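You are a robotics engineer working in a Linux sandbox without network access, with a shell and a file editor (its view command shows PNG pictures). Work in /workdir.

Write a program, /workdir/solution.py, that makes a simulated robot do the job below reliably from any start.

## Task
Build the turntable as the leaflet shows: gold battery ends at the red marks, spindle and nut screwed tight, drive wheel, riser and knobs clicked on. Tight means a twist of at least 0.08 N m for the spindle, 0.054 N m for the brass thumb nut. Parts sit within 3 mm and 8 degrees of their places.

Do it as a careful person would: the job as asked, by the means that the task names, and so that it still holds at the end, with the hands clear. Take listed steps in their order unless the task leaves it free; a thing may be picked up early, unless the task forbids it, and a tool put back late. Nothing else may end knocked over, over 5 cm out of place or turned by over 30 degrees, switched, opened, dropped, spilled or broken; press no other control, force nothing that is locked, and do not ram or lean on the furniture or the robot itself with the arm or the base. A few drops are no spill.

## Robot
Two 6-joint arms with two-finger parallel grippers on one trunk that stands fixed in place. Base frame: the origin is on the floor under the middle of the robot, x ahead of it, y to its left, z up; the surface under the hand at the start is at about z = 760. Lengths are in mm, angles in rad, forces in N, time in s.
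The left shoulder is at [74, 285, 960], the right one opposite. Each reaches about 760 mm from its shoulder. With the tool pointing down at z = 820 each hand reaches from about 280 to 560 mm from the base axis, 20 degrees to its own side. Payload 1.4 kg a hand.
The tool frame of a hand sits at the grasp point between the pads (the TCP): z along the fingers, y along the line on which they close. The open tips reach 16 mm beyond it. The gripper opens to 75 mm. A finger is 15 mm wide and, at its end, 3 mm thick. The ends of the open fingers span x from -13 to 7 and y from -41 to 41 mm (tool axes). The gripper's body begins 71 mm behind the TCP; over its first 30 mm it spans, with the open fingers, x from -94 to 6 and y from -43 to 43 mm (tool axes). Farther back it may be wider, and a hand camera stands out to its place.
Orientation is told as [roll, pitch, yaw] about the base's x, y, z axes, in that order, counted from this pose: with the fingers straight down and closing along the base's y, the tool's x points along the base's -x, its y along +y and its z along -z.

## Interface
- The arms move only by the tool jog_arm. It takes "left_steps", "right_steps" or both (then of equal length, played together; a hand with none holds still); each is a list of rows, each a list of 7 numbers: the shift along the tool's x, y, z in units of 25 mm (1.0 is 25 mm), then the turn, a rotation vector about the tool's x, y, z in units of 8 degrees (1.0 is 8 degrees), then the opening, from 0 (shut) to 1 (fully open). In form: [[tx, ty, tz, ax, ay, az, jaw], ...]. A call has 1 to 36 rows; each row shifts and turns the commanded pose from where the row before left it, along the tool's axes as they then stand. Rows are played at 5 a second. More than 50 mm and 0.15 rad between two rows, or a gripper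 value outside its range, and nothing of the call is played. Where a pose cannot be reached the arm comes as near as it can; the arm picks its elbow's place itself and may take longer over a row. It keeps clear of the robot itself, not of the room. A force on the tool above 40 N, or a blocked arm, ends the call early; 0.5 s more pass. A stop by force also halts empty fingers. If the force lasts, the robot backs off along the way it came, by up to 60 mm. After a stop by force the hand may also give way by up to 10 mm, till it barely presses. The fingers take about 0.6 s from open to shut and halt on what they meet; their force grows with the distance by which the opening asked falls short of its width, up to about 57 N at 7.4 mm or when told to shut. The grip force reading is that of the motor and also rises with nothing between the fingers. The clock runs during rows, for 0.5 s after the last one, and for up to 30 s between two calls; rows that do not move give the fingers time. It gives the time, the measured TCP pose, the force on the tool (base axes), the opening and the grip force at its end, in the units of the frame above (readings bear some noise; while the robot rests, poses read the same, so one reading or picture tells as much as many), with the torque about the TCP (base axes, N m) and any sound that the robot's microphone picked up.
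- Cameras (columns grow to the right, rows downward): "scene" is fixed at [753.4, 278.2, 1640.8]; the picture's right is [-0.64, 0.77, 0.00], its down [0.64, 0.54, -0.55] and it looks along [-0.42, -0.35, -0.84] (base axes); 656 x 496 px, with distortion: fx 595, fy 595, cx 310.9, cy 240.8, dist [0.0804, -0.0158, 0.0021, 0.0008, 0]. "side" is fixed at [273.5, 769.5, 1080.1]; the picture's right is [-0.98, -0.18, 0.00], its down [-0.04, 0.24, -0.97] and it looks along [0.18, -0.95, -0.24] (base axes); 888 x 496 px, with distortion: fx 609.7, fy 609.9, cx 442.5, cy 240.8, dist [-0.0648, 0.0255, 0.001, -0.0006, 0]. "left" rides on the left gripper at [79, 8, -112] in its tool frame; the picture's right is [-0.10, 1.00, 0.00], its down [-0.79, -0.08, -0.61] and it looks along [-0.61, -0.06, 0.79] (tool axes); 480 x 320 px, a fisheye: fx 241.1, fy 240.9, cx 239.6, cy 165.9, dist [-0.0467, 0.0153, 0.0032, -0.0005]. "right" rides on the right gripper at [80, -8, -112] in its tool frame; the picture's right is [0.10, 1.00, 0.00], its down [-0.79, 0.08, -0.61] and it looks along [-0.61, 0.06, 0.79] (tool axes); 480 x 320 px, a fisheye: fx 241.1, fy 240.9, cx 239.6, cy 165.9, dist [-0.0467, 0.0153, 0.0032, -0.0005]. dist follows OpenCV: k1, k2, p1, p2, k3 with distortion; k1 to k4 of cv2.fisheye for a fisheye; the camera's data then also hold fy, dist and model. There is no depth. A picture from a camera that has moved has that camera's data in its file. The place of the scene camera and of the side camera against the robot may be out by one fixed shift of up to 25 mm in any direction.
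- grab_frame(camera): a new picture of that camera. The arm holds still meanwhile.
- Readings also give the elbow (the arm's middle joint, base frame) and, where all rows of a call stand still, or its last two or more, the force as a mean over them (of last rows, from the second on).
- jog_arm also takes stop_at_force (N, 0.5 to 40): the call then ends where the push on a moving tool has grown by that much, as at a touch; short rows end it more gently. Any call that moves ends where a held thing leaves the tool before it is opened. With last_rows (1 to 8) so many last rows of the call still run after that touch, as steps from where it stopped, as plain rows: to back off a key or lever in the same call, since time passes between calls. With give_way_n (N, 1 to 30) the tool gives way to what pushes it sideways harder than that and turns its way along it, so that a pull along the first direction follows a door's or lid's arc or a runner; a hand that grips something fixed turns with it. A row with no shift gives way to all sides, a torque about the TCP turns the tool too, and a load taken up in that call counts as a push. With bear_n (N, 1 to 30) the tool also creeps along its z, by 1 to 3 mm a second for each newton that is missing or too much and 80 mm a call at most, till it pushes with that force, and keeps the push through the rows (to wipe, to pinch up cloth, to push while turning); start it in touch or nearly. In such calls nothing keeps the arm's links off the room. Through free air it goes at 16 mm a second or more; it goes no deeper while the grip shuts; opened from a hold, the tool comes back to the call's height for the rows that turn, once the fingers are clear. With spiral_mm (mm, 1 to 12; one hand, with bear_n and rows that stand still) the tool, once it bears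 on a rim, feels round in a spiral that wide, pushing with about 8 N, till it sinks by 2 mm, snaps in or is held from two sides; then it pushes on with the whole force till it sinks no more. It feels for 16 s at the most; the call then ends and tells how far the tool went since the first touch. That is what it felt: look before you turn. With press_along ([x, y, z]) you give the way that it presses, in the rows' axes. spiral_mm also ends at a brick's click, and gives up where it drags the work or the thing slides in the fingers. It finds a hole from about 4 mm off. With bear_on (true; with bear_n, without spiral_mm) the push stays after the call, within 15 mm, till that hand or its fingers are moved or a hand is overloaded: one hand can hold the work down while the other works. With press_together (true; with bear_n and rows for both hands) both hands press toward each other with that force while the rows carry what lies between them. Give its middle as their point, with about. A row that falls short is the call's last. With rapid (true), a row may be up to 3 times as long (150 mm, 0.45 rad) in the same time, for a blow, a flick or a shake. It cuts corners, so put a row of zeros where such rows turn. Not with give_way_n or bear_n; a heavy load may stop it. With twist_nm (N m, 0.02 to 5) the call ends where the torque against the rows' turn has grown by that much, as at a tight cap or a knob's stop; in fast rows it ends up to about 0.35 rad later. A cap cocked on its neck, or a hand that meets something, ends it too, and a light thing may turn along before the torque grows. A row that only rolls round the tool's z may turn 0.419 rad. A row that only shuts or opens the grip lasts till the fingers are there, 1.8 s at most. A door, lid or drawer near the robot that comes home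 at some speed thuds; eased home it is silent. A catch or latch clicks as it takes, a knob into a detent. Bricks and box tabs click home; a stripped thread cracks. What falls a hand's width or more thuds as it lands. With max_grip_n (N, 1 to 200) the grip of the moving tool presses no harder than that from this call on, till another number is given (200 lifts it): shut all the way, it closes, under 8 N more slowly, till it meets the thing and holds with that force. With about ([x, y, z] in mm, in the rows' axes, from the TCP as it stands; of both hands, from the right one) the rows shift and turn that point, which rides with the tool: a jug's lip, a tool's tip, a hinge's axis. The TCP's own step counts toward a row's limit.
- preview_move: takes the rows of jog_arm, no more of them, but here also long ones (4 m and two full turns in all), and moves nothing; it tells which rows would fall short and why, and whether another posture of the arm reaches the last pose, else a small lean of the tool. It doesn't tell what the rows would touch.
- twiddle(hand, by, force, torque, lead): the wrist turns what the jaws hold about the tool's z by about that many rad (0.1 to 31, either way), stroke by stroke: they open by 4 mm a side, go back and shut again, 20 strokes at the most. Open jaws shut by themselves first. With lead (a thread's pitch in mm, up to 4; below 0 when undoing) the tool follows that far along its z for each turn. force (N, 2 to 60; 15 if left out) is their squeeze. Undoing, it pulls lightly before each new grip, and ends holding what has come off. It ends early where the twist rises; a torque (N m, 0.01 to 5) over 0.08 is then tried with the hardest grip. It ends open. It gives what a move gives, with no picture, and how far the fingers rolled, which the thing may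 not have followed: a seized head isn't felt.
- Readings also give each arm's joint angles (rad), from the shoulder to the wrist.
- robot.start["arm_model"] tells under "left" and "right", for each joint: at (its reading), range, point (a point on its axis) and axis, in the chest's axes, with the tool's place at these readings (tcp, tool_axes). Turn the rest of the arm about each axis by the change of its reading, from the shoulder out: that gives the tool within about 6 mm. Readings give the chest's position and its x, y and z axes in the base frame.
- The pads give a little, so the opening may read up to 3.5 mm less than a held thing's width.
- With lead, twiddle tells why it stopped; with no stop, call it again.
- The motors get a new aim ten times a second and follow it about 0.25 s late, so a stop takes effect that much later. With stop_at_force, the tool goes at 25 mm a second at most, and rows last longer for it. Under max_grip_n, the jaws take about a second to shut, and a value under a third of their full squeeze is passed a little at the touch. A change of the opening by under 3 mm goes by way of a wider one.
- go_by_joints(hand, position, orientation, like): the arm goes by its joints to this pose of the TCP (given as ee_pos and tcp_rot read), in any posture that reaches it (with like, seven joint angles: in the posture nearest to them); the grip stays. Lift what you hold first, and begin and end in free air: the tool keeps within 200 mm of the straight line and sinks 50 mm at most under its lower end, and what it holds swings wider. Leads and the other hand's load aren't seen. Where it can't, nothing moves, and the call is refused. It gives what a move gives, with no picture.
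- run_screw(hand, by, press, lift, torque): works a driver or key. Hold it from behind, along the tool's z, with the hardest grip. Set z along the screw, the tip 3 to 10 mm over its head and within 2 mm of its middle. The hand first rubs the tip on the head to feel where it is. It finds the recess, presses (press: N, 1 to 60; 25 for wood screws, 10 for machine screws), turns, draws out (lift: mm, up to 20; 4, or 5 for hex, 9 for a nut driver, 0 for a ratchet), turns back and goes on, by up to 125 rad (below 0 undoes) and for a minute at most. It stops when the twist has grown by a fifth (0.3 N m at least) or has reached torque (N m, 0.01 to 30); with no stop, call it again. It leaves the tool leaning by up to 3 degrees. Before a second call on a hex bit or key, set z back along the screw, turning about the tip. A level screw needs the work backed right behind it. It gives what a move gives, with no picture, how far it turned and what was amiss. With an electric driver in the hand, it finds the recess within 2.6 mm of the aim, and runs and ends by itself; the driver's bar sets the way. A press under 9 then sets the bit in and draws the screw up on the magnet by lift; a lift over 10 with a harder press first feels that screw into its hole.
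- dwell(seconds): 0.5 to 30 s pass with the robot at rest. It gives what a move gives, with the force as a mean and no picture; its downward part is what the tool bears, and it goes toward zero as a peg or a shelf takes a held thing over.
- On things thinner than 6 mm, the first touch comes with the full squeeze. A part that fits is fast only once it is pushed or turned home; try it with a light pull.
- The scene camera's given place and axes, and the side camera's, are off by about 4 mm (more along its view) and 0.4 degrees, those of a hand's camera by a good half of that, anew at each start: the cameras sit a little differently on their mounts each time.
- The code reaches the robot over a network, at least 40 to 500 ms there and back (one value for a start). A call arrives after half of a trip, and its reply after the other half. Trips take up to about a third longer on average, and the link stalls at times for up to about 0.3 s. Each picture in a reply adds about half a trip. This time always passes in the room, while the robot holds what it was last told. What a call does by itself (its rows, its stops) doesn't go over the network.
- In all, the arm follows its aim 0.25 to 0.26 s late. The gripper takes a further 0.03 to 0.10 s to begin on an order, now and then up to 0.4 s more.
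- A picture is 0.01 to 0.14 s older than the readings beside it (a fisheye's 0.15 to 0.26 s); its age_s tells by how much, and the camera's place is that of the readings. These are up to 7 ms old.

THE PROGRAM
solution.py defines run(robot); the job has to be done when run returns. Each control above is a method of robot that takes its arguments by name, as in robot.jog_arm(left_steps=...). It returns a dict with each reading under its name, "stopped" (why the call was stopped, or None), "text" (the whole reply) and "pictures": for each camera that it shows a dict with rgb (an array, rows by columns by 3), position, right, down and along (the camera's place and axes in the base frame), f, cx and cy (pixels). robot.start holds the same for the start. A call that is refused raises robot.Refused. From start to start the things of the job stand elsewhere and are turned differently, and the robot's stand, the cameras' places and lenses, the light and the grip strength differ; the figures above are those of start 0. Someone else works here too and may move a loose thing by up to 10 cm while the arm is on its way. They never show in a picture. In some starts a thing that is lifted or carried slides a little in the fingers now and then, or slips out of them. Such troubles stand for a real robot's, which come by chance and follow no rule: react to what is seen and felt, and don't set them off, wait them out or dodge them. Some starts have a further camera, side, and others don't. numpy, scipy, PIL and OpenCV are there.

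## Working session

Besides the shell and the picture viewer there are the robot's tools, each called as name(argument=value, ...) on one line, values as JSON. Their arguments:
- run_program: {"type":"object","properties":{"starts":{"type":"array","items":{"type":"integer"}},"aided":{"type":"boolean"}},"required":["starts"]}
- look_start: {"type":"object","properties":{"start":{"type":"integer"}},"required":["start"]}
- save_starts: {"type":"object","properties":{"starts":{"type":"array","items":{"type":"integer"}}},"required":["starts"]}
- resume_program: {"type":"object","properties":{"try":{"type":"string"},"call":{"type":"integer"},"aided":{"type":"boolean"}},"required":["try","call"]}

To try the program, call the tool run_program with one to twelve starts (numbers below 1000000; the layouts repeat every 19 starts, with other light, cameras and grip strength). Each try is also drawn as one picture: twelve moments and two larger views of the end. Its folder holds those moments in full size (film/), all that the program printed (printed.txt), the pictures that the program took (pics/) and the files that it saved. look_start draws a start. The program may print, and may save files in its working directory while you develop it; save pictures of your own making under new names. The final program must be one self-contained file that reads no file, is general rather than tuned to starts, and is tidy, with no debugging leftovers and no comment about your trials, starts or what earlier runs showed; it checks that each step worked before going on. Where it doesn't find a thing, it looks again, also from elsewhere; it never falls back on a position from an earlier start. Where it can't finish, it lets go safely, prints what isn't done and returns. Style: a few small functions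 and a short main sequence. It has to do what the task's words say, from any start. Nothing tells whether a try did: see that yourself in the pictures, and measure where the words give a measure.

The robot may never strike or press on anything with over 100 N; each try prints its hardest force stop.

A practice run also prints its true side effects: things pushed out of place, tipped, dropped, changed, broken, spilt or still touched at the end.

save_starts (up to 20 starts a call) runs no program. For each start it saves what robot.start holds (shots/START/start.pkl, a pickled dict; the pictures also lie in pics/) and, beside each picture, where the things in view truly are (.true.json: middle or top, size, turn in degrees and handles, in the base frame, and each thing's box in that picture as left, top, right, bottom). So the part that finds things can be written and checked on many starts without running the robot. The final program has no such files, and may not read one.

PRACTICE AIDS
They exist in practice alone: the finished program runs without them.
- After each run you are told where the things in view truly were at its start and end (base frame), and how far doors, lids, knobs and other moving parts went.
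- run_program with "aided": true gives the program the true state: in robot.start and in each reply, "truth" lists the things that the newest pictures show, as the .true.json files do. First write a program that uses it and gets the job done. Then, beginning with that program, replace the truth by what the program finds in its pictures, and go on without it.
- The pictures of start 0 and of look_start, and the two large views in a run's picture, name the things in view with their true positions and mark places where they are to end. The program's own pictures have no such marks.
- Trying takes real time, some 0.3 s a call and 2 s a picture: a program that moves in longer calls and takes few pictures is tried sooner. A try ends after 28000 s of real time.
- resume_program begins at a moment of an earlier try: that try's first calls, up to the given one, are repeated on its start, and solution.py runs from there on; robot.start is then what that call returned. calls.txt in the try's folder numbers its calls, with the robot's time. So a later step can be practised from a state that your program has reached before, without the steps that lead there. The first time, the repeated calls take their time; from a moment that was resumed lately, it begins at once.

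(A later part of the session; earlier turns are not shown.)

```bash
cd /workdir; cat src/e_bench.py
```

```text
from d_arm import *


# ---------------------------------------------------------------- finding things

SLIDING = doubt((1, 1, 0), (0, 0, 1))
LIKELY, SURE, PLAIN, CELL = 0.55, 0.85, 1.4, 1.5


def guess_mat(pictures):
    """The mat's rough pose: a green rectangle with the base on its middle."""
    cell, corner = 6, np.array([0, -800, TABLE_TOP + MAT_TOP])
    ground = corner + cell * np.stack([*np.indices((160, 267)), np.zeros((160, 267))], -1)
    votes = 0
    for picture in pictures:
        pixels = picture.pixels(ground)
        votes = votes + (picture.sample(pixels, np.float32(picture.green)) - 0.2) * picture.shows(pixels)
    best = 0, None
    for angle in sorted(range(-40, 41, 4), key=abs):
        x, y = np.moveaxis((np.stack(np.indices((91, 141)), -1) - (45, 70)) * cell @ spin(Z, angle)[:2, :2], -1, 0)
        shape = 2.0 * ((abs(x) < 118) & (abs(y) < 348) & (np.hypot(x - 17, y) > 86)) - ((abs(x) < 150) & (abs(y) < 400))
        _, score, _, (column, row) = cv2.minMaxLoc(cv2.filter2D(votes, -1, shape, borderType=cv2.BORDER_CONSTANT))
        if score > best[0]:
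            best = score, pose(ground[row, column] - MAT_TOP * Z) @ spin(Z, angle)
    expect(best[0] > 0, "the mat is not in sight")
    return best[1]


def off_mat(places):
    """The way from the mat to places that are given in its axes."""
    return (places - np.clip(places, -MAT_HALF, MAT_HALF)) * (1, 1, 0)


class Bench:
    """What is known of the table: the arms, the mat, the base and the parts."""

    def __init__(self, arms, mat_frame):
        self.mat, self.base = make_mat(mat_frame), make_base(mat_frame @ pose(16.6 * X))
        self.room, self.stand = make_room(mat_frame), make_stand(None)
        self.arms, self.parts, self.album = arms, make_parts(), []
        for part in self.parts:
            if part.stand is not None:
                part.carrier, part.local = self.mat, part.stand

    def things(self, *but):
        """All whose place is known and that is in no hand."""
        return [thing for thing in (self.mat, self.base, *self.parts)
                if thing.local is not None and thing.carrier not in self.arms and thing not in but]

    def obstacles(self, *but):
        """The things, the room and the robot's stand, which is placed by where the hands truly get to in mid-range."""
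        left, right = (arm.tool(backward(pose((340, -100 * arm.sign, -110)) @ DOWN))[:3, 3] for arm in self.arms)
        self.stand.frame = pose((left + right) / 2, Z * np.arctan2(right[0] - left[0], left[1] - right[1])) @ pose((-340, 0, 110))
        return [self.room, self.stand, *self.things(*but)]

    def screens(self, *but):
        """All that may hide something from a camera."""
        return self.obstacles(*but)[1:]

    def loads(self, arm):
        return [part for part in self.parts if part.carrier is arm]

    def look(self, arm):
        """A picture from the hand's camera, placed by the mat, the base and what they carry; corrects the arm and the base."""
        picture, before = arm.picture()
        kit = [self.mat, self.base, *(part for part in self.things() if part.carrier)]
        best, screens = (0.42, picture.frame, self.base.frame, None), [*self.loads(arm), *self.screens(*kit)]
        for picture.frame, self.base.frame, slid in self.guesses(picture):
            guess = picture.frame
            for reaches in ((10, 8, 6), (7, 5, 4)):
                Edges(picture, kit, screens, 5).align({picture: 4 * before, self.base: 9 * slid * SLIDING}, reaches)
            edges = Edges(picture, kit, screens)
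            after = edges.align({picture: before, self.base: SLIDING / 4}, priors=[guess, self.base.frame])[picture]
            match = min(edges.share(credit=40), edges.share(self.base, 60) - 0.1) - 0.08 * slid
            if match > best[0]:
                best = match + 0.03, picture.frame, self.base.frame, after
            if match > 0.6:
                break
        _, picture.frame, self.base.frame, after = best
        if after is None:
            arm.doubt = arm.doubt + arm.FIRST_DOUBT / 100
            raise Mishap("the kit is not where the picture should show it")
        arm.learn(picture.frame, before, after)
        self.album = [*self.album[-2:], picture]
        return picture

    def guesses(self, picture):
        """Where the camera and the base may be, and whether the base slid: as believed, or one moved to match the edges."""
        camera, base = picture.frame, self.base.frame
        yield camera, base, False
        yield camera, base, True
        picture.frame, self.base.frame = camera, base
        slides = base @ np.vstack([shifts_within(104, 104, 0, 4) @ spin(Z, angle) for angle in range(-30, 31, 5)]) @ inverse(base)
        slides = slides[np.argsort(-Edges(picture, [self.base], self.things(), 9).scores(slides, 2.5))]
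        turns = camera @ poses(0, np.radians(shifts_within(15, 15, 7, 1)[:, :3, 3] * (1, 1, 2))) @ inverse(camera)
        turns = turns[np.argsort(-Edges(picture, self.things(), spacing=9).scores(turns, 2.5))]
        for turn, slide in zip(turns[:15:3], slides[::3]):
            yield inverse(turn) @ camera, base, False
            yield camera, slide @ base, True

    def heights(self, points, *but):
        """How high over the table the things rise at these points."""
        eye = apply(self.mat.frame, 1e5 * Z)
        rays = unit(points - eye)
        return np.maximum(1e5 + trace(self.things(*but), eye, rays)[0] * rays[:, 2], 0)

    def place(self, part):
        """Where the part's middle is, in the mat's axes."""
        return apply(inverse(self.mat.frame) @ part.frame, part.middle)

    def misfit(self, part):
        """How far the part is beside its site and over it, and by how many degrees it is turned from it."""
        site = self.base.frame @ part.site
        offset, cosines = (part.frame - site)[:3, 3], np.diag(inverse(site) @ part.frame)
        cosine = {"board": cosines.min(), "roller": abs(cosines[2])}.get(part.name, cosines[2])
        return np.hypot(*offset[:2]), offset[2], np.degrees(np.arccos(np.clip(cosine, -1, 1)))

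    def entered(self, part):
        """Whether the part has found its way into its site, however far."""
        return np.less(self.misfit(part), (4, part.depth - 0.5, 10)).all()


def sight(bench, picture, points):
    """How well a picture shows these points: from 1 for straight down to 0 for not at all."""
    steepness = unit(points - picture.frame[:3, 3])[:, 2] ** 4
    return steepness * picture.shows(picture.pixels(points)) * np.isinf(picture.trace([bench.stand], points)[0])


def evidence(picture, points, known, colours):
    """From -1 to 1, how much more the picture at these points is like one of the colours than like the known ones."""
    seen = picture.sample(picture.pixels(points)[None], picture.tints)[0]
    known, *sought = (np.linalg.norm(seen - tint(colour), axis=1) for colour in (known, *colours))
    return (known - np.min(sought, axis=0)) / (known + np.min(sought, axis=0) + 0.1)


def hunches(bench, part, pictures):
    """The places, in the mat's axes, where the pictures show most of the part's colours."""
    places = shifts_within(164, 480, 0, 4)[:, :3, 3] + (-28, 0, 9)
    places[:, 2] += bench.heights(apply(bench.mat.frame, places), part).clip(MAT_TOP, FLOOR)
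    points, votes, sights = apply(bench.mat.frame, places), np.zeros(len(places)), 0.1
    for picture in pictures:
        weights, known = sight(bench, picture, points), picture.trace(bench.screens(part), points)[1]
        votes += weights * evidence(picture, points, known, {solid.colour for solid in part.solids}).clip(0)
        votes += weights * picture.odd_at(points[None])[0].clip(0)
        sights += weights
    chart = (votes / sights / (1 + np.linalg.norm(off_mat(places), axis=1) / 100)).reshape(241, -1)
    chart = cv2.GaussianBlur(chart, (0, 0), part.bulk / 7) - cv2.GaussianBlur(chart, (0, 0), part.bulk / 2.5)
    peaks = (chart * (chart == cv2.dilate(chart, np.ones((7, 7))))).ravel()
    return places[np.argsort(-peaks)[:min(5, np.count_nonzero(peaks > max(0.01, peaks.max() / 3)))]]


def best_views(bench, pictures, point):
    """Up to three of the pictures, those that show the ground round a point best."""
    sights = [sight(bench, picture, point + shifts_within(16, 16, 0, 8)[:, :3, 3]) for picture in pictures]
    sights = np.array([each.mean() * (each > 0).mean() ** 2 for each in sights])
    return [pictures[index] for index in np.argsort(-sights)[:3] if sights[index] > sights.max() / 4]


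def resting_poses(bench, part, place):
    """For each way that the part may be turned, the poses near a place in which it would rest on whatever is there."""
    reach, radius, step = int(4 + 0.4 * part.size), int(part.size / CELL / 2 + 1) * 2, max(6, 170 / part.size)
    stable = part.stable_tilts()
    tilts = np.unique(np.hstack([0, *(np.linspace(a, b, int((b - a) / step + 2)) for a, b in zip(stable, stable[1:]))]))
    leans = np.array([part.resting(tilt) for tilt in (-step, *tilts, tilts[-1] + step)])
    cells = 2 * np.argwhere(np.ones((radius + 1, radius + 1)))
    rays = unit(np.c_[(cells - radius) * CELL, np.full(len(cells), 1e6)])
    bellies = [np.float32(trace([part.ghost(lean)], -1e6 * Z, rays)[0] - 1e6) for lean in leans]
    points = shifts_within(reach + radius, reach + radius, 0, 1)[:, [1, 0, 2], 3] * CELL
    for heading in np.linspace(0, 360, int(360 / step) if tilts.any() else 1, endpoint=False):
        frame = bench.mat.frame @ pose(place * (1, 1, 0)) @ spin(Z, heading)
        ground = np.float32(bench.heights(apply(frame, points), part)).reshape(2 * (reach + radius) + 1, -1)
        under = np.lib.stride_tricks.sliding_window_view(ground, (2 * reach + 1,) * 2)[tuple(cells.T)]
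        lifts = np.array([(under[belly < 999] - belly[belly < 999, None, None]).max(0) for belly in bellies])
        middles = lifts + (leans[:, 2] @ np.r_[part.middle, 1])[:, None, None]
        for lean, lift, rests in zip(leans[1:], lifts[1:], middles[1:-1] < np.minimum(middles[:-2], middles[2:]) + 0.2):
            if rests.any() and (not heading or abs(lean[2, 2]) < 0.9999 or part.name == "board"):
                places = np.c_[(np.argwhere(rests) - reach) * CELL, lift[rests]]
                yield frame @ poses(places, 0 * places) @ lean


def oddness(part, frames, views, beside=0):
    """How much that is foreign in the pictures the part would cover in these poses, which are turned alike,
    less that share of what it would leave beside it."""
    middles, total = frames[:, :3] @ np.r_[part.middle, 1], np.zeros(len(frames))
    around = shifts_within(9, 9, 0, 1)[:, :3, 3] * part.size / 7
    for picture in views:
        covered = np.isfinite(picture.trace([part.ghost(frames[len(frames) // 2])], middles[len(frames) // 2] + around)[0])
        total += picture.odd_at(middles[:, None] + around[covered]).sum(1)
        if beside:
            total -= beside * picture.odd_at(middles[:, None] + around[~covered]).clip(0).sum(1)
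    return total * (part.size / 7) ** 2 / part.area / max(len(views), 1)


def distinct(part, frames, count):
    """The first few of these poses that differ from each other."""
    chosen = []
    for frame in frames:
        if len(chosen) < count and not any(part.alike(frame, other, 4) for other in chosen):
            chosen.append(frame)
    return chosen


def likely_poses(bench, part, views, place):
    """The resting poses near a place that best account for the pictures' oddities and edges: some stable, some leaning."""
    covering, found = [(oddness(part, frames, views), frames) for frames in resting_poses(bench, part, place)], []
    for scores, frames in covering[:1] + sorted(covering[1:], key=lambda each: -each[0].max())[:200]:
        best = np.argsort(-scores)[:80]
        for picture in views:
            edges = Edges(picture, [part.ghost(frames[best[0]])], [bench.mat, bench.base], 3)
            scores[best] += edges.scores(frames[best] @ inverse(frames[best[0]]), 1.5) * 2 / len(views)
        found.append((scores.max(), frames[scores.argmax()]))
    ranked, chosen = np.array([frame for _, frame in sorted(found, key=lambda each: -each[0])]), []
    for tilt in part.stable_tilts():
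        stable = abs(ranked[:, 2, :3] - part.resting(tilt)[2, :3]).max(1) < 0.01
        ranked, chosen = ranked[~stable], chosen + distinct(part, ranked[stable], 4 if tilt % 180 else 1)
    return chosen + distinct(part, ranked, 5)


def confirm(bench, part, frame, views, freedom, credit=0):
    """Fit the part from this pose to some pictures; gives how well its edges and colours then match, and its pose.

    With credit, a part that is mostly hidden passes."""
    ghost, screens = part.ghost(frame), bench.screens(part)
    for reaches in ((4, 3), (2,)):
        left, match = freedom, 0
        for picture in map(copy.copy, views):
            edges = Edges(picture, [ghost], screens, 1)
            left = edges.align({ghost: left, picture: doubt(0.4, 0) * (len(views) > 1)}, reaches)[ghost]
            points = apply(ghost.frame, part.middle) + shifts_within(15, 15, 0, 1)[:, :3, 3] * part.size / 10
            (depth, colours), (behind, known) = picture.trace([ghost], points), picture.trace(screens, points)
            shown, matt = picture.shows(picture.pixels(points)) & (depth < behind), 1 - colours[:, 3] ** 4
            likeness = evidence(picture, points, known, [colours]).clip(-matt, matt + (known == GREEN).all(1))
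            match += edges.share(credit=credit) + likeness[shown].sum() / (shown.sum() + 10)
    return match / (len(views) + 0.1), ghost.frame


def best_fit(bench, part, frames, views):
    """Fit the part from each of these poses, as it rests there and askew; gives the best rating and its pose.

    A pose rates lower if it neither stands nor lies, and if the fingers have missed the part in one like it."""
    def rated(start, freedom, handicap):
        match, frame = confirm(bench, part, start, views, freedom)
        handicap += 0.1 * (round(frame[2, 2], 3) not in (0, 1)) + 0.1 * sum(part.alike(frame, miss, 30) for miss in part.misses[-2:])
        return match + min(oddness(part, frame[None], views, 0.3)[0], 0.3) - handicap, frame

    resting = sorted((rated(frame, 9 * SLIDING, 0) for frame in frames), key=lambda fit: -fit[0])
    return max(resting + [rated(frame, doubt(3, 8), 0.15) for _, frame in resting[:4]], key=lambda fit: fit[0])


def search(bench, part, pictures, least, loyalty=0.0):
    """Look for a part all over some pictures, with so much favour for its believed place; tells whether it was found."""
    for picture in pictures:
        picture.mark_oddities(bench.screens(part))
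    berths = [raised(bench.base.frame @ part.site, height) for height in (0, 4, 8)]
    berths += [] if part.stand is None else [bench.mat.frame @ part.stand]
    fits = [best_fit(bench, part, [frame], best_views(bench, pictures, frame[:3, 3])) for frame in berths]
    for place in hunches(bench, part, pictures):
        views = best_views(bench, pictures, apply(bench.mat.frame, place))
        match, frame = best_fit(bench, part, likely_poses(bench, part, views[:2], place), views)
        fits.append((match - max(np.linalg.norm(off_mat(place)) - 80, 0) / 150, frame))
        if match > PLAIN and not loyalty:
            break
    if loyalty:
        fits = [(match - loyalty * (np.linalg.norm(apply(frame - part.frame, part.middle)) > 25), frame) for match, frame in fits]
    match, frame = max(fits, key=lambda fit: fit[0])
    if match > least:
        part.carrier, part.frame = None, frame
    return match > least


def spot(bench, picture, part, reach):
    """Find just where a part rests that should be within reach of its believed place; tells whether it is there."""
    around = pose(apply(part.frame, part.middle))
    angles = range(-20, 21, 5) if reach > 3 and (part.name == "board" or abs(part.frame[2, 2]) < 0.9) else [0]
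    slides = around @ np.vstack([shifts_within(reach, reach, 0, 1.2) @ spin(Z, angle) for angle in angles]) @ inverse(around)
    slide = slides[Edges(picture, [part], bench.screens(part)).scores(slides, 1.2).argmax()]
    kept, slid = (confirm(bench, part, start, [picture], SLIDING, 12) for start in (part.frame, slide @ part.frame))
    match, frame = slid if slid[0] > kept[0] + 0.08 else kept
    if match > LIKELY:
        part.frame = frame
    return match > LIKELY


def find_hole(bench, part, pictures):
    """The ends of a knob or the wheel differ only in the hole: turn it round if the ends that the pictures show say so."""
    votes, face = 0, shifts_within(5, 5, 0, 1)[:, :3, 3].reshape(11, 11, 3)
    out = np.linalg.norm(face, axis=2)
    for picture in pictures:
        if spot(bench, picture, part, 2.5):
            facing = unit(apply(inverse(part.frame), picture.frame[:3, 3]) - part.middle)[2]
            shades = picture.sample(picture.pixels(apply(part.frame, face + 2 * (facing > 0) * part.middle)), picture.raw).sum(2)
            centre, rim = (np.percentile(shades[ring], 20) for ring in (out < 2.5, abs(out - 5) < 0.5))
            votes += facing ** 3 * (min(centre / rim, 1) - 0.88)
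            note("  hole", facing, centre / rim)
    if votes < 0:
        part.frame = part.frame @ part.flip


def spot_in_hand(bench, picture, part):
    """Find whether a held part has slid down between the pads or turned about them; tells whether it is still there."""
    tool, believed = part.carrier.frame, part.frame
    ways = np.array([np.r_[Z, 0, 0, 0], np.r_[np.cross(tool[:3, 1], believed[:3, 3] - apply(tool, PAD)), tool[:3, 1]] / 20])
    slips = np.array([raised(tool @ pose(PAD) @ spin(Y, angle) @ pose(-PAD) @ inverse(tool), rise)
                      for angle in range(-30, 31, 3) for rise in range(-12, 7)])
    slip = slips[Edges(picture, [part], bench.things()).scores(slips, 1.2).argmax()]
    kept, _ = confirm(bench, part, believed, [picture], doubt(0.1, 0.1), 12)
    match, frame = confirm(bench, part, slip @ believed, [picture], ways.T @ ways, 12)
    if match > kept + 0.22:
        part.frame = frame
    return max(match, kept) > 0.6 * LIKELY
```

```bash
cd /workdir; cat src/d_arm.py; cat src/c_kit.py
```

```text
from c_kit import *


# ---------------------------------------------------------------- the arms

AXES = np.array([Z, Y, Y, Y, X, Z])
LINKS = np.array([(20, 0, 0), (0, 0, 264), (245, 0, 60), (0, 0, -74), (0, 0, 0), (-44, 0, -166.3)])
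LOWEST, HIGHEST = np.radians([(-100, -15, -68, -175, -85, -115), (100, 115, 70, -5, 85, 115)])
STIFFNESS = np.array([80, 80, 80, 10, 10, 10]) * 1000.0
LAG = np.radians([0.44, 0.76, 0.47, 0.35, 0.38, 0.4])
BACKLASH, WINDUP = np.radians([0.12, 0, 0, 0, 0.04, 0.04]), np.array([0.1, 0.09, 0.04, 0.05, 0.05, 0.05])
TRIMMERS = [1, 3, 4]


def forward(joints):
    """The tool's pose, from the shoulder."""
    frame = np.eye(4)
    for axis, link, angle in zip(AXES, LINKS, joints):
        frame = frame @ pose(turn=axis * angle)
        frame[:3, 3] += frame[:3, :3] @ link
    return frame @ DOWN


def backward(frames):
    """The joint angles for tool poses from the shoulder; the elbow is stretched for those too far away."""
    axes = frames[..., :3, :3] @ DOWN[:3, :3]
    x, y, z = np.moveaxis(frames[..., :3, 3] - axes @ LINKS[5], -1, 0)
    heading = np.arctan2(y, x)
    turned = (axes[..., 0, :] + 1j * axes[..., 1, :]) * np.exp(-1j * heading)[..., None]
    pitch = np.arctan2(turned.real[..., 2], axes[..., 2, 2])
    wrist = z + 1j * (np.hypot(x, y) - LINKS[0, 0]) - LINKS[3, 2] * np.exp(1j * pitch)
    upper, fore = LINKS[1, 2], LINKS[2, 2] + 1j * LINKS[2, 0]
    bend = np.arccos(np.clip((abs(wrist) ** 2 - upper ** 2 - abs(fore) ** 2) / (2 * upper * abs(fore)), -1, 1))
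    shoulder, elbow = np.angle(wrist / (upper + abs(fore) * np.exp(1j * bend))), bend - np.angle(fore)
    return np.stack([heading, shoulder, elbow, pitch - shoulder - elbow, -np.arcsin(turned.imag[..., 2].clip(-1, 1)),
                     np.arctan2(turned.imag[..., 0], turned.imag[..., 1])], -1)


def rates(function, values):
    """The twist of a pose for a unit change in each of the values that it depends on."""
    frame = function(values)
    return np.transpose([twist_between(frame, function(values + step)) for step in np.eye(len(values)) * 1e-5]) / 1e-5


def strides(start, end, stride):
    """Into how many rows a move between two poses is to be cut."""
    twist = twist_between(start, end)
    return int(max(np.linalg.norm(twist[:3]) / stride, np.linalg.norm(twist[3:]) / 0.135)) + 1


@functools.cache
def make_hand(gap, body=False):
    """The gripper at this opening, in the tool's axes: what its own camera sees of it, or its body with the camera."""
    cuts = [(TIP, 5.7, -6, 0, 2.7), (-8, 6.8, -25, 0.7, 6.5), (-18, 6.9, -33.5, 1.2, 9.5),
            (-45, 7.1, -58.5, 2.6, 20.7), (-62, 7.3, -78, 3.5, 26.5)]
    solids = [box((-100, 10), span(0, max(gap + 54, 84)), (-72, -62), BLACK), box((-94, 10), (-43, 43), (-100, -72), BLACK)]
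    if body:
        solids += [Tube(32, -200, -100, BLACK, x=-44), box((-14, 70), (-12, 12), (-128, -116), BLACK),
                   Block([(x, y, z) for x, z in ((70, -122), (88, -104), (106, -122), (88, -140)) for y in (-21, 21)], BLACK)]
    else:
        solids += [Block([(x, side * (gap / 2 + y), z) for z, front, back, inner, outer in pair
                          for x in (front, back) for y in (inner, outer)], BLACK)
                   for side in (1, -1) for pair in zip(cuts, cuts[1:])]
    return Thing("hand", solids)


class Mishap(Exception):
    """A step did not go as it should."""


def expect(condition, complaint):
    if not condition:
        raise Mishap(complaint)


class Arm:
    """One arm. Its readings are off; `error` holds what its camera has shown about that: for each joint
    an offset, a play that changes as it moves and a sag that grows with its angle, and the shoulder's pose."""

    PLAY = np.radians([0.06, 0.06, 0.07, 0.14, 0.14, 0.14])
    FIRST_DOUBT = block_diag(np.diag(np.r_[np.radians([3, 1, 1, 4, 4, 4]), PLAY, [0.003] * 3, 0.02, 0.02, 0.003] ** 2),
                             doubt((35, 35, 12), (0.3, 1.3, 0)))

    def __init__(self, robot, side):
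        self.robot, self.side, self.sign = robot, side, 1 if side == "left" else -1
        self.shoulder = np.add(robot.start["chest position"], (60, 300 * self.sign, 0))
        self.home = backward(pose((215, 120 * self.sign, 70)) @ DOWN)
        self.stand = make_stand(pose(-300 * self.sign * Y))
        self.error, self.doubt = np.zeros(24), self.FIRST_DOUBT
        self.heard, self.burden, self.failures = "", 0, []
        self.note(robot.start)
        self.seen_at, self.opening = self.joints, OPEN
        self.mount = self.told_mount = inverse(self.frame) @ Picture(robot.start["pictures"][side]).told
        self.mount_twists = []

    def note(self, reply, aim=None):
        """Take in the readings. They come from the motors, which lead the joints where they pull toward an aim."""
        turn = Rotation.from_euler("xyz", reply[f"{self.side}_tcp_rot"]).as_matrix()
        motors = backward(pose(reply[f"{self.side}_ee_pos"] - self.shoulder, turn) @ DOWN)
        self.aim = motors if aim is None else aim
        self.joints = motors - WINDUP * (self.aim - motors) - BACKLASH * np.tanh((self.aim - motors) / np.radians(0.18))
        self.gap, self.reply = reply[f"{self.side}_finger_gap"], reply
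        self.heard += str(reply.get("heard", ""))

    # Where the tool truly is.

    @staticmethod
    def gearing(error):
        leverage = np.eye(6)
        leverage[2, 1] = leverage[3, 1:3] = 1
        return np.eye(6) + error[12:18, None] * leverage

    def tool(self, joints, error=None):
        error = self.error if error is None else error
        return nudged(pose(self.shoulder), error[18:]) @ forward(self.gearing(error) @ joints + error[:6] + error[6:12])

    @property
    def frame(self):
        return self.tool(self.joints)

    def solve(self, frames):
        joints = backward(inverse(nudged(pose(self.shoulder), self.error[18:])) @ frames)
        return (joints - self.error[:6] - self.error[6:12]) @ np.linalg.inv(self.gearing(self.error)).T

    def strain(self, frames):
        """How near the joints come at these tool poses to where a move has failed, or to the ends of their ranges."""
        joints = self.solve(frames)
        slack = np.degrees(np.minimum(joints - LOWEST, HIGHEST - joints).min(-1))
        elbow = np.degrees(joints[..., 2] - LOWEST[2]) + 8
        shunned = sum(4 * np.exp(-12 * ((joints - failure) ** 2).sum(-1)) for failure in self.failures)
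        return np.where(slack > 2, (15 / slack.clip(1)) ** 2 + (40 / elbow.clip(1)) ** 2 + shunned, np.inf)

    # The hand's camera.

    def fit_mount(self, data):
        """Find how the camera sits on its mount from where it sees the fingers."""
        picture, hand = Picture(data), make_hand(round(self.gap))
        picture.frame, picture.blind[215:] = self.told_mount, 1
        shifts = shifts_within(8, 8, 8, 2)
        picture.frame = inverse(shifts[Edges(picture, [hand], spacing=4).scores(shifts, 1.5).argmax()]) @ picture.frame
        edges = Edges(picture, [hand])
        edges.align({picture: doubt(2, 0.2)}, (4, 3, 2))
        if edges.share() > 0.6:
            self.mount_twists.append(twist_between(self.told_mount, picture.frame))
            self.mount = nudged(self.told_mount, np.median(self.mount_twists, axis=0))

    def picture(self):
        """A new picture, with the covariance of the pose it is believed to be taken from."""
        data = self.robot.grab_frame(camera=self.side)["pictures"][self.side]
        if self.opening == OPEN and len(self.mount_twists) < 7:
            self.fit_mount(data)
        picture = Picture(data)
        picture.frame = self.mount
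        picture.cover(make_hand(round(self.gap)))
        kept = np.ones(24)
        kept[6:12] = 0.8 * np.exp(-2 * np.linalg.norm(self.joints - self.seen_at))
        self.error, self.doubt, self.seen_at = self.error * kept, self.doubt * np.outer(kept, kept), self.joints
        self.doubt[6:12, 6:12] += np.diag(self.PLAY ** 2 * (1 - kept[6] ** 2))
        picture.frame = self.frame @ self.mount
        self.slopes = rates(lambda error: self.tool(self.joints, error) @ self.mount, self.error)
        return picture, self.slopes @ self.doubt @ self.slopes.T

    def learn(self, camera, before, after):
        """Take in that the last picture put the camera there and narrowed its covariance."""
        gain = self.doubt @ self.slopes.T @ np.linalg.inv(before)
        self.doubt = self.doubt - gain @ (before - after) @ gain.T
        for _ in range(3):
            self.error = self.error + gain @ twist_between(self.frame @ self.mount, camera)

    # Moving.

    def jump(self, joints):
        """Go by the joints to an aim that does not depend on the earlier ones; tells whether the robot could."""
        frame = pose(self.shoulder) @ forward(joints) @ DOWN
        try:
            self.note(self.robot.go_by_joints(hand=self.side, position=frame[:3, 3].tolist(),
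                                              orientation=Rotation.from_matrix(frame[:3, :3]).as_euler("xyz").tolist(),
                                              like=self.reply[f"{self.side}_joint angles"]), joints)
        except self.robot.Refused:
            return False
        return True

    def play(self, path, then_shut=False, **options):
        """Aim at each of these joint angles in turn, five a second, with more in between where they are far apart."""
        aims = [self.aim]
        for aim in np.clip(path, LOWEST - 0.05, HIGHEST + 0.05):
            aims += list(np.linspace(aims[-1], aim, 1 + strides(forward(aims[-1]), forward(aim), 40))[1:])
        steps = [inverse(forward(start)) @ forward(end) for start, end in zip(aims, aims[1:])]
        rows = [np.r_[step[:3, 3] / 25, np.degrees(turn_of(step)) / 8, self.opening / OPEN].tolist() for step in steps]
        if then_shut:
            self.opening, rows = 0, [*rows, [0] * 7]
        for first in range(0, len(rows), 36):
            reply = self.robot.jog_arm(**{f"{self.side}_steps": rows[first:first + 36]}, **options)
            trouble = reply["stopped"] or next((key for key in reply if "out of reach" in key), None)
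            self.note(reply, None if trouble else aims[-1])
            if trouble:
                self.jump(self.joints)
                raise Mishap(trouble)

    def follow(self, path, force=0, **options):
        """Take the joints along a path, each aimed ahead by the lag that its friction causes, pushing down with a force."""
        aims = path + LAG * np.clip(np.diff([self.joints, *path], axis=0) / np.radians(0.1), -1, 1)
        self.play(aims + [self.bend(joints, force) for joints in path], **options)

    def line(self, start, end, stride=8):
        """Joint angles along the straight line between two tool poses."""
        parts = np.linspace(0, 1, 1 + strides(start, end, stride))[1:]
        return self.solve(np.array([nudged(start, part * twist_between(start, end)) for part in parts]))

    def glide(self, *frames, stride=8):
        self.follow(np.vstack([self.line(start, end, stride) for start, end in zip((self.frame, *frames), frames)]))

    def levers(self, point, joints=None):
        """How far a point of the tool moves for a unit turn of each joint."""
        return rates(lambda angles: self.tool(angles) @ pose(point), self.joints if joints is None else joints)[:3]

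    def bend(self, joints, force):
        """How far the aim must lie beyond the joints for the pads to bear their burden and push down with this force."""
        return (self.burden - force) * self.levers(PAD, joints)[2] / STIFFNESS if force != self.burden else np.zeros(6)

    def settle(self, frame, point, upright, level):
        """Trim the shoulder and the wrist till a point of the tool is within so many mm of where `frame` has it."""
        stuck, bend = np.zeros(6), self.bend(self.joints, 0)
        for _ in range(7):
            levers, step, before = self.levers(point)[:, TRIMMERS], np.zeros(6), self.joints
            turns = np.linalg.solve(levers, apply(frame, point) - apply(self.frame, point))
            step[TRIMMERS] = turns * (abs(turns) * np.linalg.norm(levers, axis=0) > (upright, level, level))
            if not step.any() or stuck.max() > 3:
                return
            stuck *= np.sign(step) == np.sign(self.aim - bend - before)
            aim = np.where(step, before + bend + step + np.sign(step) * LAG * (1 + 0.4 * stuck), self.aim)
            if not self.jump(aim):
                self.play([aim])
            stuck += (self.joints - before) * np.sign(step) < abs(step) / 2

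    def press(self, force):
        """Push straight down from where the tool rests with this force, or as hard as the robot allows, and let up again."""
        rest, bend = self.joints, self.bend(self.joints, force)
        with contextlib.suppress(Mishap):
            self.play(rest + np.outer([0.25, 0.5, 0.75, 1, 1, 1], bend))
            self.play(self.joints + np.outer([0.5, 0], bend))
        expect(self.gap > 5, "it has slipped")

    def open(self, gap):
        """Let up every push and open the fingers."""
        self.opening, self.burden = min(gap, OPEN), 0
        self.play([self.joints] * 2, max_grip_n=200)

    def shut(self, force):
        self.play([self.joints], then_shut=True, max_grip_n=force)
from b_vision import *


# ---------------------------------------------------------------- the kit

TABLE_TOP, MAT_TOP, FLOOR, SHAFT = 760, 9, 19, 8
MAT_HALF = np.array([118.5, 348, 0])
LYING, DOWN = spin(Y, 90), spin(Y, 180)
TIP, PAD, OPEN = 16, 12 * Z, 75
ROLLER_STANDS = [pose((81.5, y, 22.5)) @ LYING for y in (-142, -198, -254, -310)]
BATTERY_STANDS = [pose((-72.7, y, 18.7)) @ LYING for y in (-141, -193)]


def forks(frame, foot, top, apart, colour):
    """The two notched uprights that carry a roller's axle."""
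    return [box(span(x, 2.6), ys, zs, colour, frame) for x in (apart, -apart) for ys, zs in
            (((-5.8, 5.8), (foot, top - 5.5)), ((2.7, 5.8), (top - 5.5, top)), ((-5.8, -2.7), (top - 5.5, top)))]


def cradle(x, y, foot, top, apart, colour):
    """The four ribs that hold a battery."""
    return [box(span(x + along, 5.5), span(y + aside, 2.6), (foot, top), colour)
            for along in (18, -18) for aside in (apart, -apart)]


def make_room(frame):
    """The table, the leaflet's easel behind the mat and the far corners, where other things may stand."""
    easel = [(x + 0.55 * z, y, z) for x in (150, 300) for y in (-340, 340) for z in (0, 330)]
    corners = [box((50, 300), (460 * side, 600 * side), (0, 40), WOOD) for side in (1, -1)]
    return Thing("room", [box((-300, 300), (-600, 600), (-30, 0), WOOD), Block(easel, WHITE), *corners], frame)


def make_stand(frame):
    """The beam that carries the arms and their feet, from the point between the shoulders."""
    feet = [Tube(50, -98, 50, BLACK, y=y) for y in (300, -300)]
    return Thing("stand", [box((-100, 100), (-440, 440), (-180, -98), BLACK), *feet], frame)


def make_mat(frame):
    solids = [box(span(-0.35, 236), span(0, 696), (8, MAT_TOP), GREEN),
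              box(span(-0.35, 238), span(0, 698), (0, 8), WOOD),
              box(span(7.7, 12), span(-312, 47), (MAT_TOP, 18), WOOD),
              Tube(7.9, 11, 22, WOOD, 4.1, 7.4, -252), Tube(7.9, MAT_TOP, 11, WOOD, 0, 7.4, -252)]
    solids += [Tube(6, MAT_TOP, 17, WOOD, x=-92.2, y=y) for y in (140, 195)]
    for stand in ROLLER_STANDS:
        solids += forks(pose(stand[:3, 3] * (1, 1, 0)), MAT_TOP, 27, 7.5, WOOD)
    for stand in BATTERY_STANDS:
        x, y = stand[:2, 3]
        solids += cradle(x, y, MAT_TOP, 17, 10, WOOD)
        solids += [box(span(x + along, 5.5), span(y, 20), (MAT_TOP, 11.5), WOOD) for along in (18, -18)]
    return Thing("mat", solids, frame)


def make_base(frame):
    solids = [Tube(85.8, 14.1, 28.9, CHALK, 82.8), Tube(83.8, 15, FLOOR, WHITE),
              box((-120, -84), (-47.9, 47.9), (14.1, 27.6), WHITE),
              Tube(10.7, FLOOR, 30.5, BRASS, 5), Tube(15.3, FLOOR, 24.8, BLACK, 12.4, x=60),
              box(span(-50, 9.6), span(0, 47.4), (FLOOR, 26.2), BLACK)]
    for side in (1, -1):
        solids += [Tube(5.3, FLOOR, FLOOR + 0.1, RED, x=-19 * side, y=54 * side),
                   Tube(2.7, 27.6, 38.1, STEEL, x=-101, y=24 * side), *cradle(0, 36 * side, FLOOR, 26.4, 9, BLACK)]
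        solids += [box(span(x, 1), span(36 * side, 10), (FLOOR, 33.5), CHALK) for x in (26.2, -26.2)]
    for angle in (45, 135, 225, 315):
        solids += forks(spin(Z, angle) @ pose(58 * X), FLOOR, 39.8, 7.1, BLACK)
    return Thing("base", solids, frame)


class Part(Thing):
    """A part, built round its own z, with its `site` on the base and the `depth` by which it goes in there.

    It is gripped across `width`: a part that stands with the fingertips down to `grip` over its foot,
    a part that lies (`grip` is None) at its middle. Further grips, by its ends or its shaft, only serve to get it
    out of a tight spot. Some parts come on a `stand` on the mat."""

    def __init__(self, name, solids, site, depth, width, grip=None, stand=None, joint="loose", weight=0):
        super().__init__(name, solids, None)
        self.site, self.depth, self.width, self.stand, self.joint, self.weight = site, depth, width, stand, joint, weight
        self.points, self.turns, self.misses = np.vstack([solid.points for solid in solids]), 0, []
        self.middle = (self.points[:, 2].min() + self.points[:, 2].max()) / 2 * Z
        self.bulk, self.size = np.percentile(np.linalg.norm(self.points - self.middle, axis=1), (50, 100))
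        self.area = ConvexHull(self.points).area / 4
        self.even_ended, self.flip = abs(self.centres - self.middle).max() < 0.1, pose(2 * self.middle) @ DOWN
        turns = [spin(Z, angle) for angle in range(0, 360, 10)]
        grips = [self.grip_at(grip, angle) for angle in range(-180, 180, 5)]
        if self.even_ended and joint != "click":
            turns += [turn @ self.flip for turn in turns]
        if name == "board":
            turns, grips = turns[:1], grips + [spin(Z, 180) @ each for each in grips]
        self.proper_grips = len(grips)
        grips += [pose(self.middle) @ spin(X, angle) @ pose(-PAD) for angle in (90, -90)]
        if name == "spindle":
            grips += [pose(z * Z) @ spin(Y, angle) @ pose(-PAD) for z in (32, 50) for angle in range(0, 360, 15)]
        self.holds = np.array(turns) @ np.array(grips)[:, None]

    def ghost(self, frame):
        return Thing(self.name, self.solids, frame)

    def alike(self, frame, other, reach):
        """Whether the part's axis points about the same way in two poses, with its middle no further apart than `reach`."""
        cosine = frame[:3, 2] @ other[:3, 2]
        return (abs(cosine) if self.even_ended else cosine) > 0.94 and np.linalg.norm(apply(frame - other, self.middle)) < reach

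    def width_in(self, hold):
        if abs(hold[2, 1]) > 0.5:
            return round(np.ptp(self.points[:, 2]))
        return SHAFT if self.name == "spindle" and apply(hold, PAD)[2] > 28 else self.width

    def grip_at(self, grip, angle):
        """The tool's pose on the part when it is tilted by this angle about the line between its pads."""
        aside = np.clip((45 - (45 - angle) % 90) / 11, -2.3, 2.3)
        tool = spin(Y, 180 - angle) @ pose(-PAD - aside * X)
        if grip is None:
            return tool
        corners = apply(tool, [(-6, 0, TIP), (6.5, 0, TIP)])[:, 2]
        held = self.points[abs(np.hypot(*self.points.T[:2]) - self.width / 2) < 1, 2]
        waist = (held.min() + held.max()) / 2
        return raised(tool, np.interp(abs(angle), (60, 90, 120), (grip - corners.min(), waist, 2 * waist - grip - corners.max())))

    def resting(self, tilt):
        """The part's pose when it is tilted by so many degrees and touches a flat ground, its middle over the origin."""
        frame = spin(Y, tilt) @ pose(-self.middle)
        return raised(frame, -apply(frame, self.points)[:, 2].min())

    def stable_tilts(self):
        """The tilts at which it stays on a flat ground, as far as they look different."""
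        furthest = {"board": 359, "platter": 0}.get(self.name, 90 if self.even_ended else 180)
        heights = [apply(self.resting(tilt), self.middle)[2] for tilt in range(-1, furthest + 2)]
        return [tilt for tilt in range(furthest + 1) if not tilt or heights[tilt + 1] < min(heights[tilt], heights[tilt + 2])]


def make_parts():
    """The parts in the leaflet's order."""
    roller = [Tube(10.8, -4.1, 4.1, ORANGE), Tube(1.6, -13, 13, STEEL)]
    battery = [Tube(6.7, -24.2, 10.6, BLACK), Tube(6.7, 10.6, 24.2, BRASS)]
    board = [box(span(0, 1.6), span(0, 39.6), (0, 25.6), PINE), box((-4.2, 0), (-13.2, -4.8), (10, 21.5), BLUE),
             box((-2.4, 0), (3.5, 15), (11.2, 19.8), BLACK), box((-0.9, 0.9), (-17.3, 17.3), (0, 5.5), GILT)]
    motor = [Tube(11.7, 0, 15.6, STEEL), Tube(11.8, 2.3, 5.6, RED), Tube(11.7, 15.6, 15.7, POLISH), Tube(1.3, 15.6, 25, STEEL)]
    wheel = [Tube(14.6, 0, 9.4, BLACK), Tube(9.9, -0.1, 9.5, YELLOW)]
    spindle = [Tube(10, 10.7, 20.9, STEEL), Tube(10, 20.9, 21, POLISH), Tube(3.9, 0, 60, STEEL)]
    bearing = [Tube(10.8, 0, 7, STEEL, 4), Tube(9, -0.1, 7.1, RED, 6)]
    platter = [Tube(78.7, 0, 13.6, SLATE), Tube(19.6, 13.6, 25.6, BLACK, 4.2)]
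    nut = [Tube(11.9, 0.1, 11.9, BRONZE, 4.2), Tube(11.85, 0, 12, BRASS, 4.25)]
    knob = [Tube(8.8, 0.1, 14.5, LEAD), Tube(8.75, 0, 14.6, GREY)]
    riser = [Tube(24.5, 0, 35, WHITE), Tube(21.9, 30, 35.1, SLATE)]
    return [*(Part("roller", roller, spin(Z, angle) @ pose((58, 0, 37)) @ LYING, 14, 22, stand=stand)
              for angle, stand in zip((45, 135, 315, 225), ROLLER_STANDS)),
            *(Part("battery", battery, spin(Z, angle) @ pose((0, -36, 26)) @ LYING, 14.5, 14, stand=stand, joint="snug")
              for angle, stand in zip((180, 0), BATTERY_STANDS)),
            Part("board", board, pose((-50, 0, 20)), 7, 40, 12, pose((7.5, -312, 11)), "snug"),
            Part("motor", motor, pose((60, 0, FLOOR)), 6, 24, 8, joint="snug"),
            Part("wheel", wheel, pose((60, 0, 36)), 8, 30, 2, joint="click"),
            Part("spindle", spindle, pose(20 * Z), 11, 21, 14, joint="screw"),
            Part("bearing", bearing, pose(41.5 * Z), 38.5, 22, 0.5, pose((-92.2, 140, 17))),
            Part("platter", platter, pose(39 * Z), 30, 40, 16, weight=1),
            Part("washer", [Tube(9.8, 0, 4, BLUE, 4)], pose(65 * Z), 15, 20, 0.5, pose((-92.2, 195, 17))),
            Part("nut", nut, pose(70 * Z), 10, 24, 3, joint="screw"),
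            *(Part("knob", knob, pose((-101, y, 30)), 8, 19, 4, joint="click") for y in (24, -24)),
            Part("riser", riser, pose(53 * Z), 12, 49, 18, joint="click")]
```

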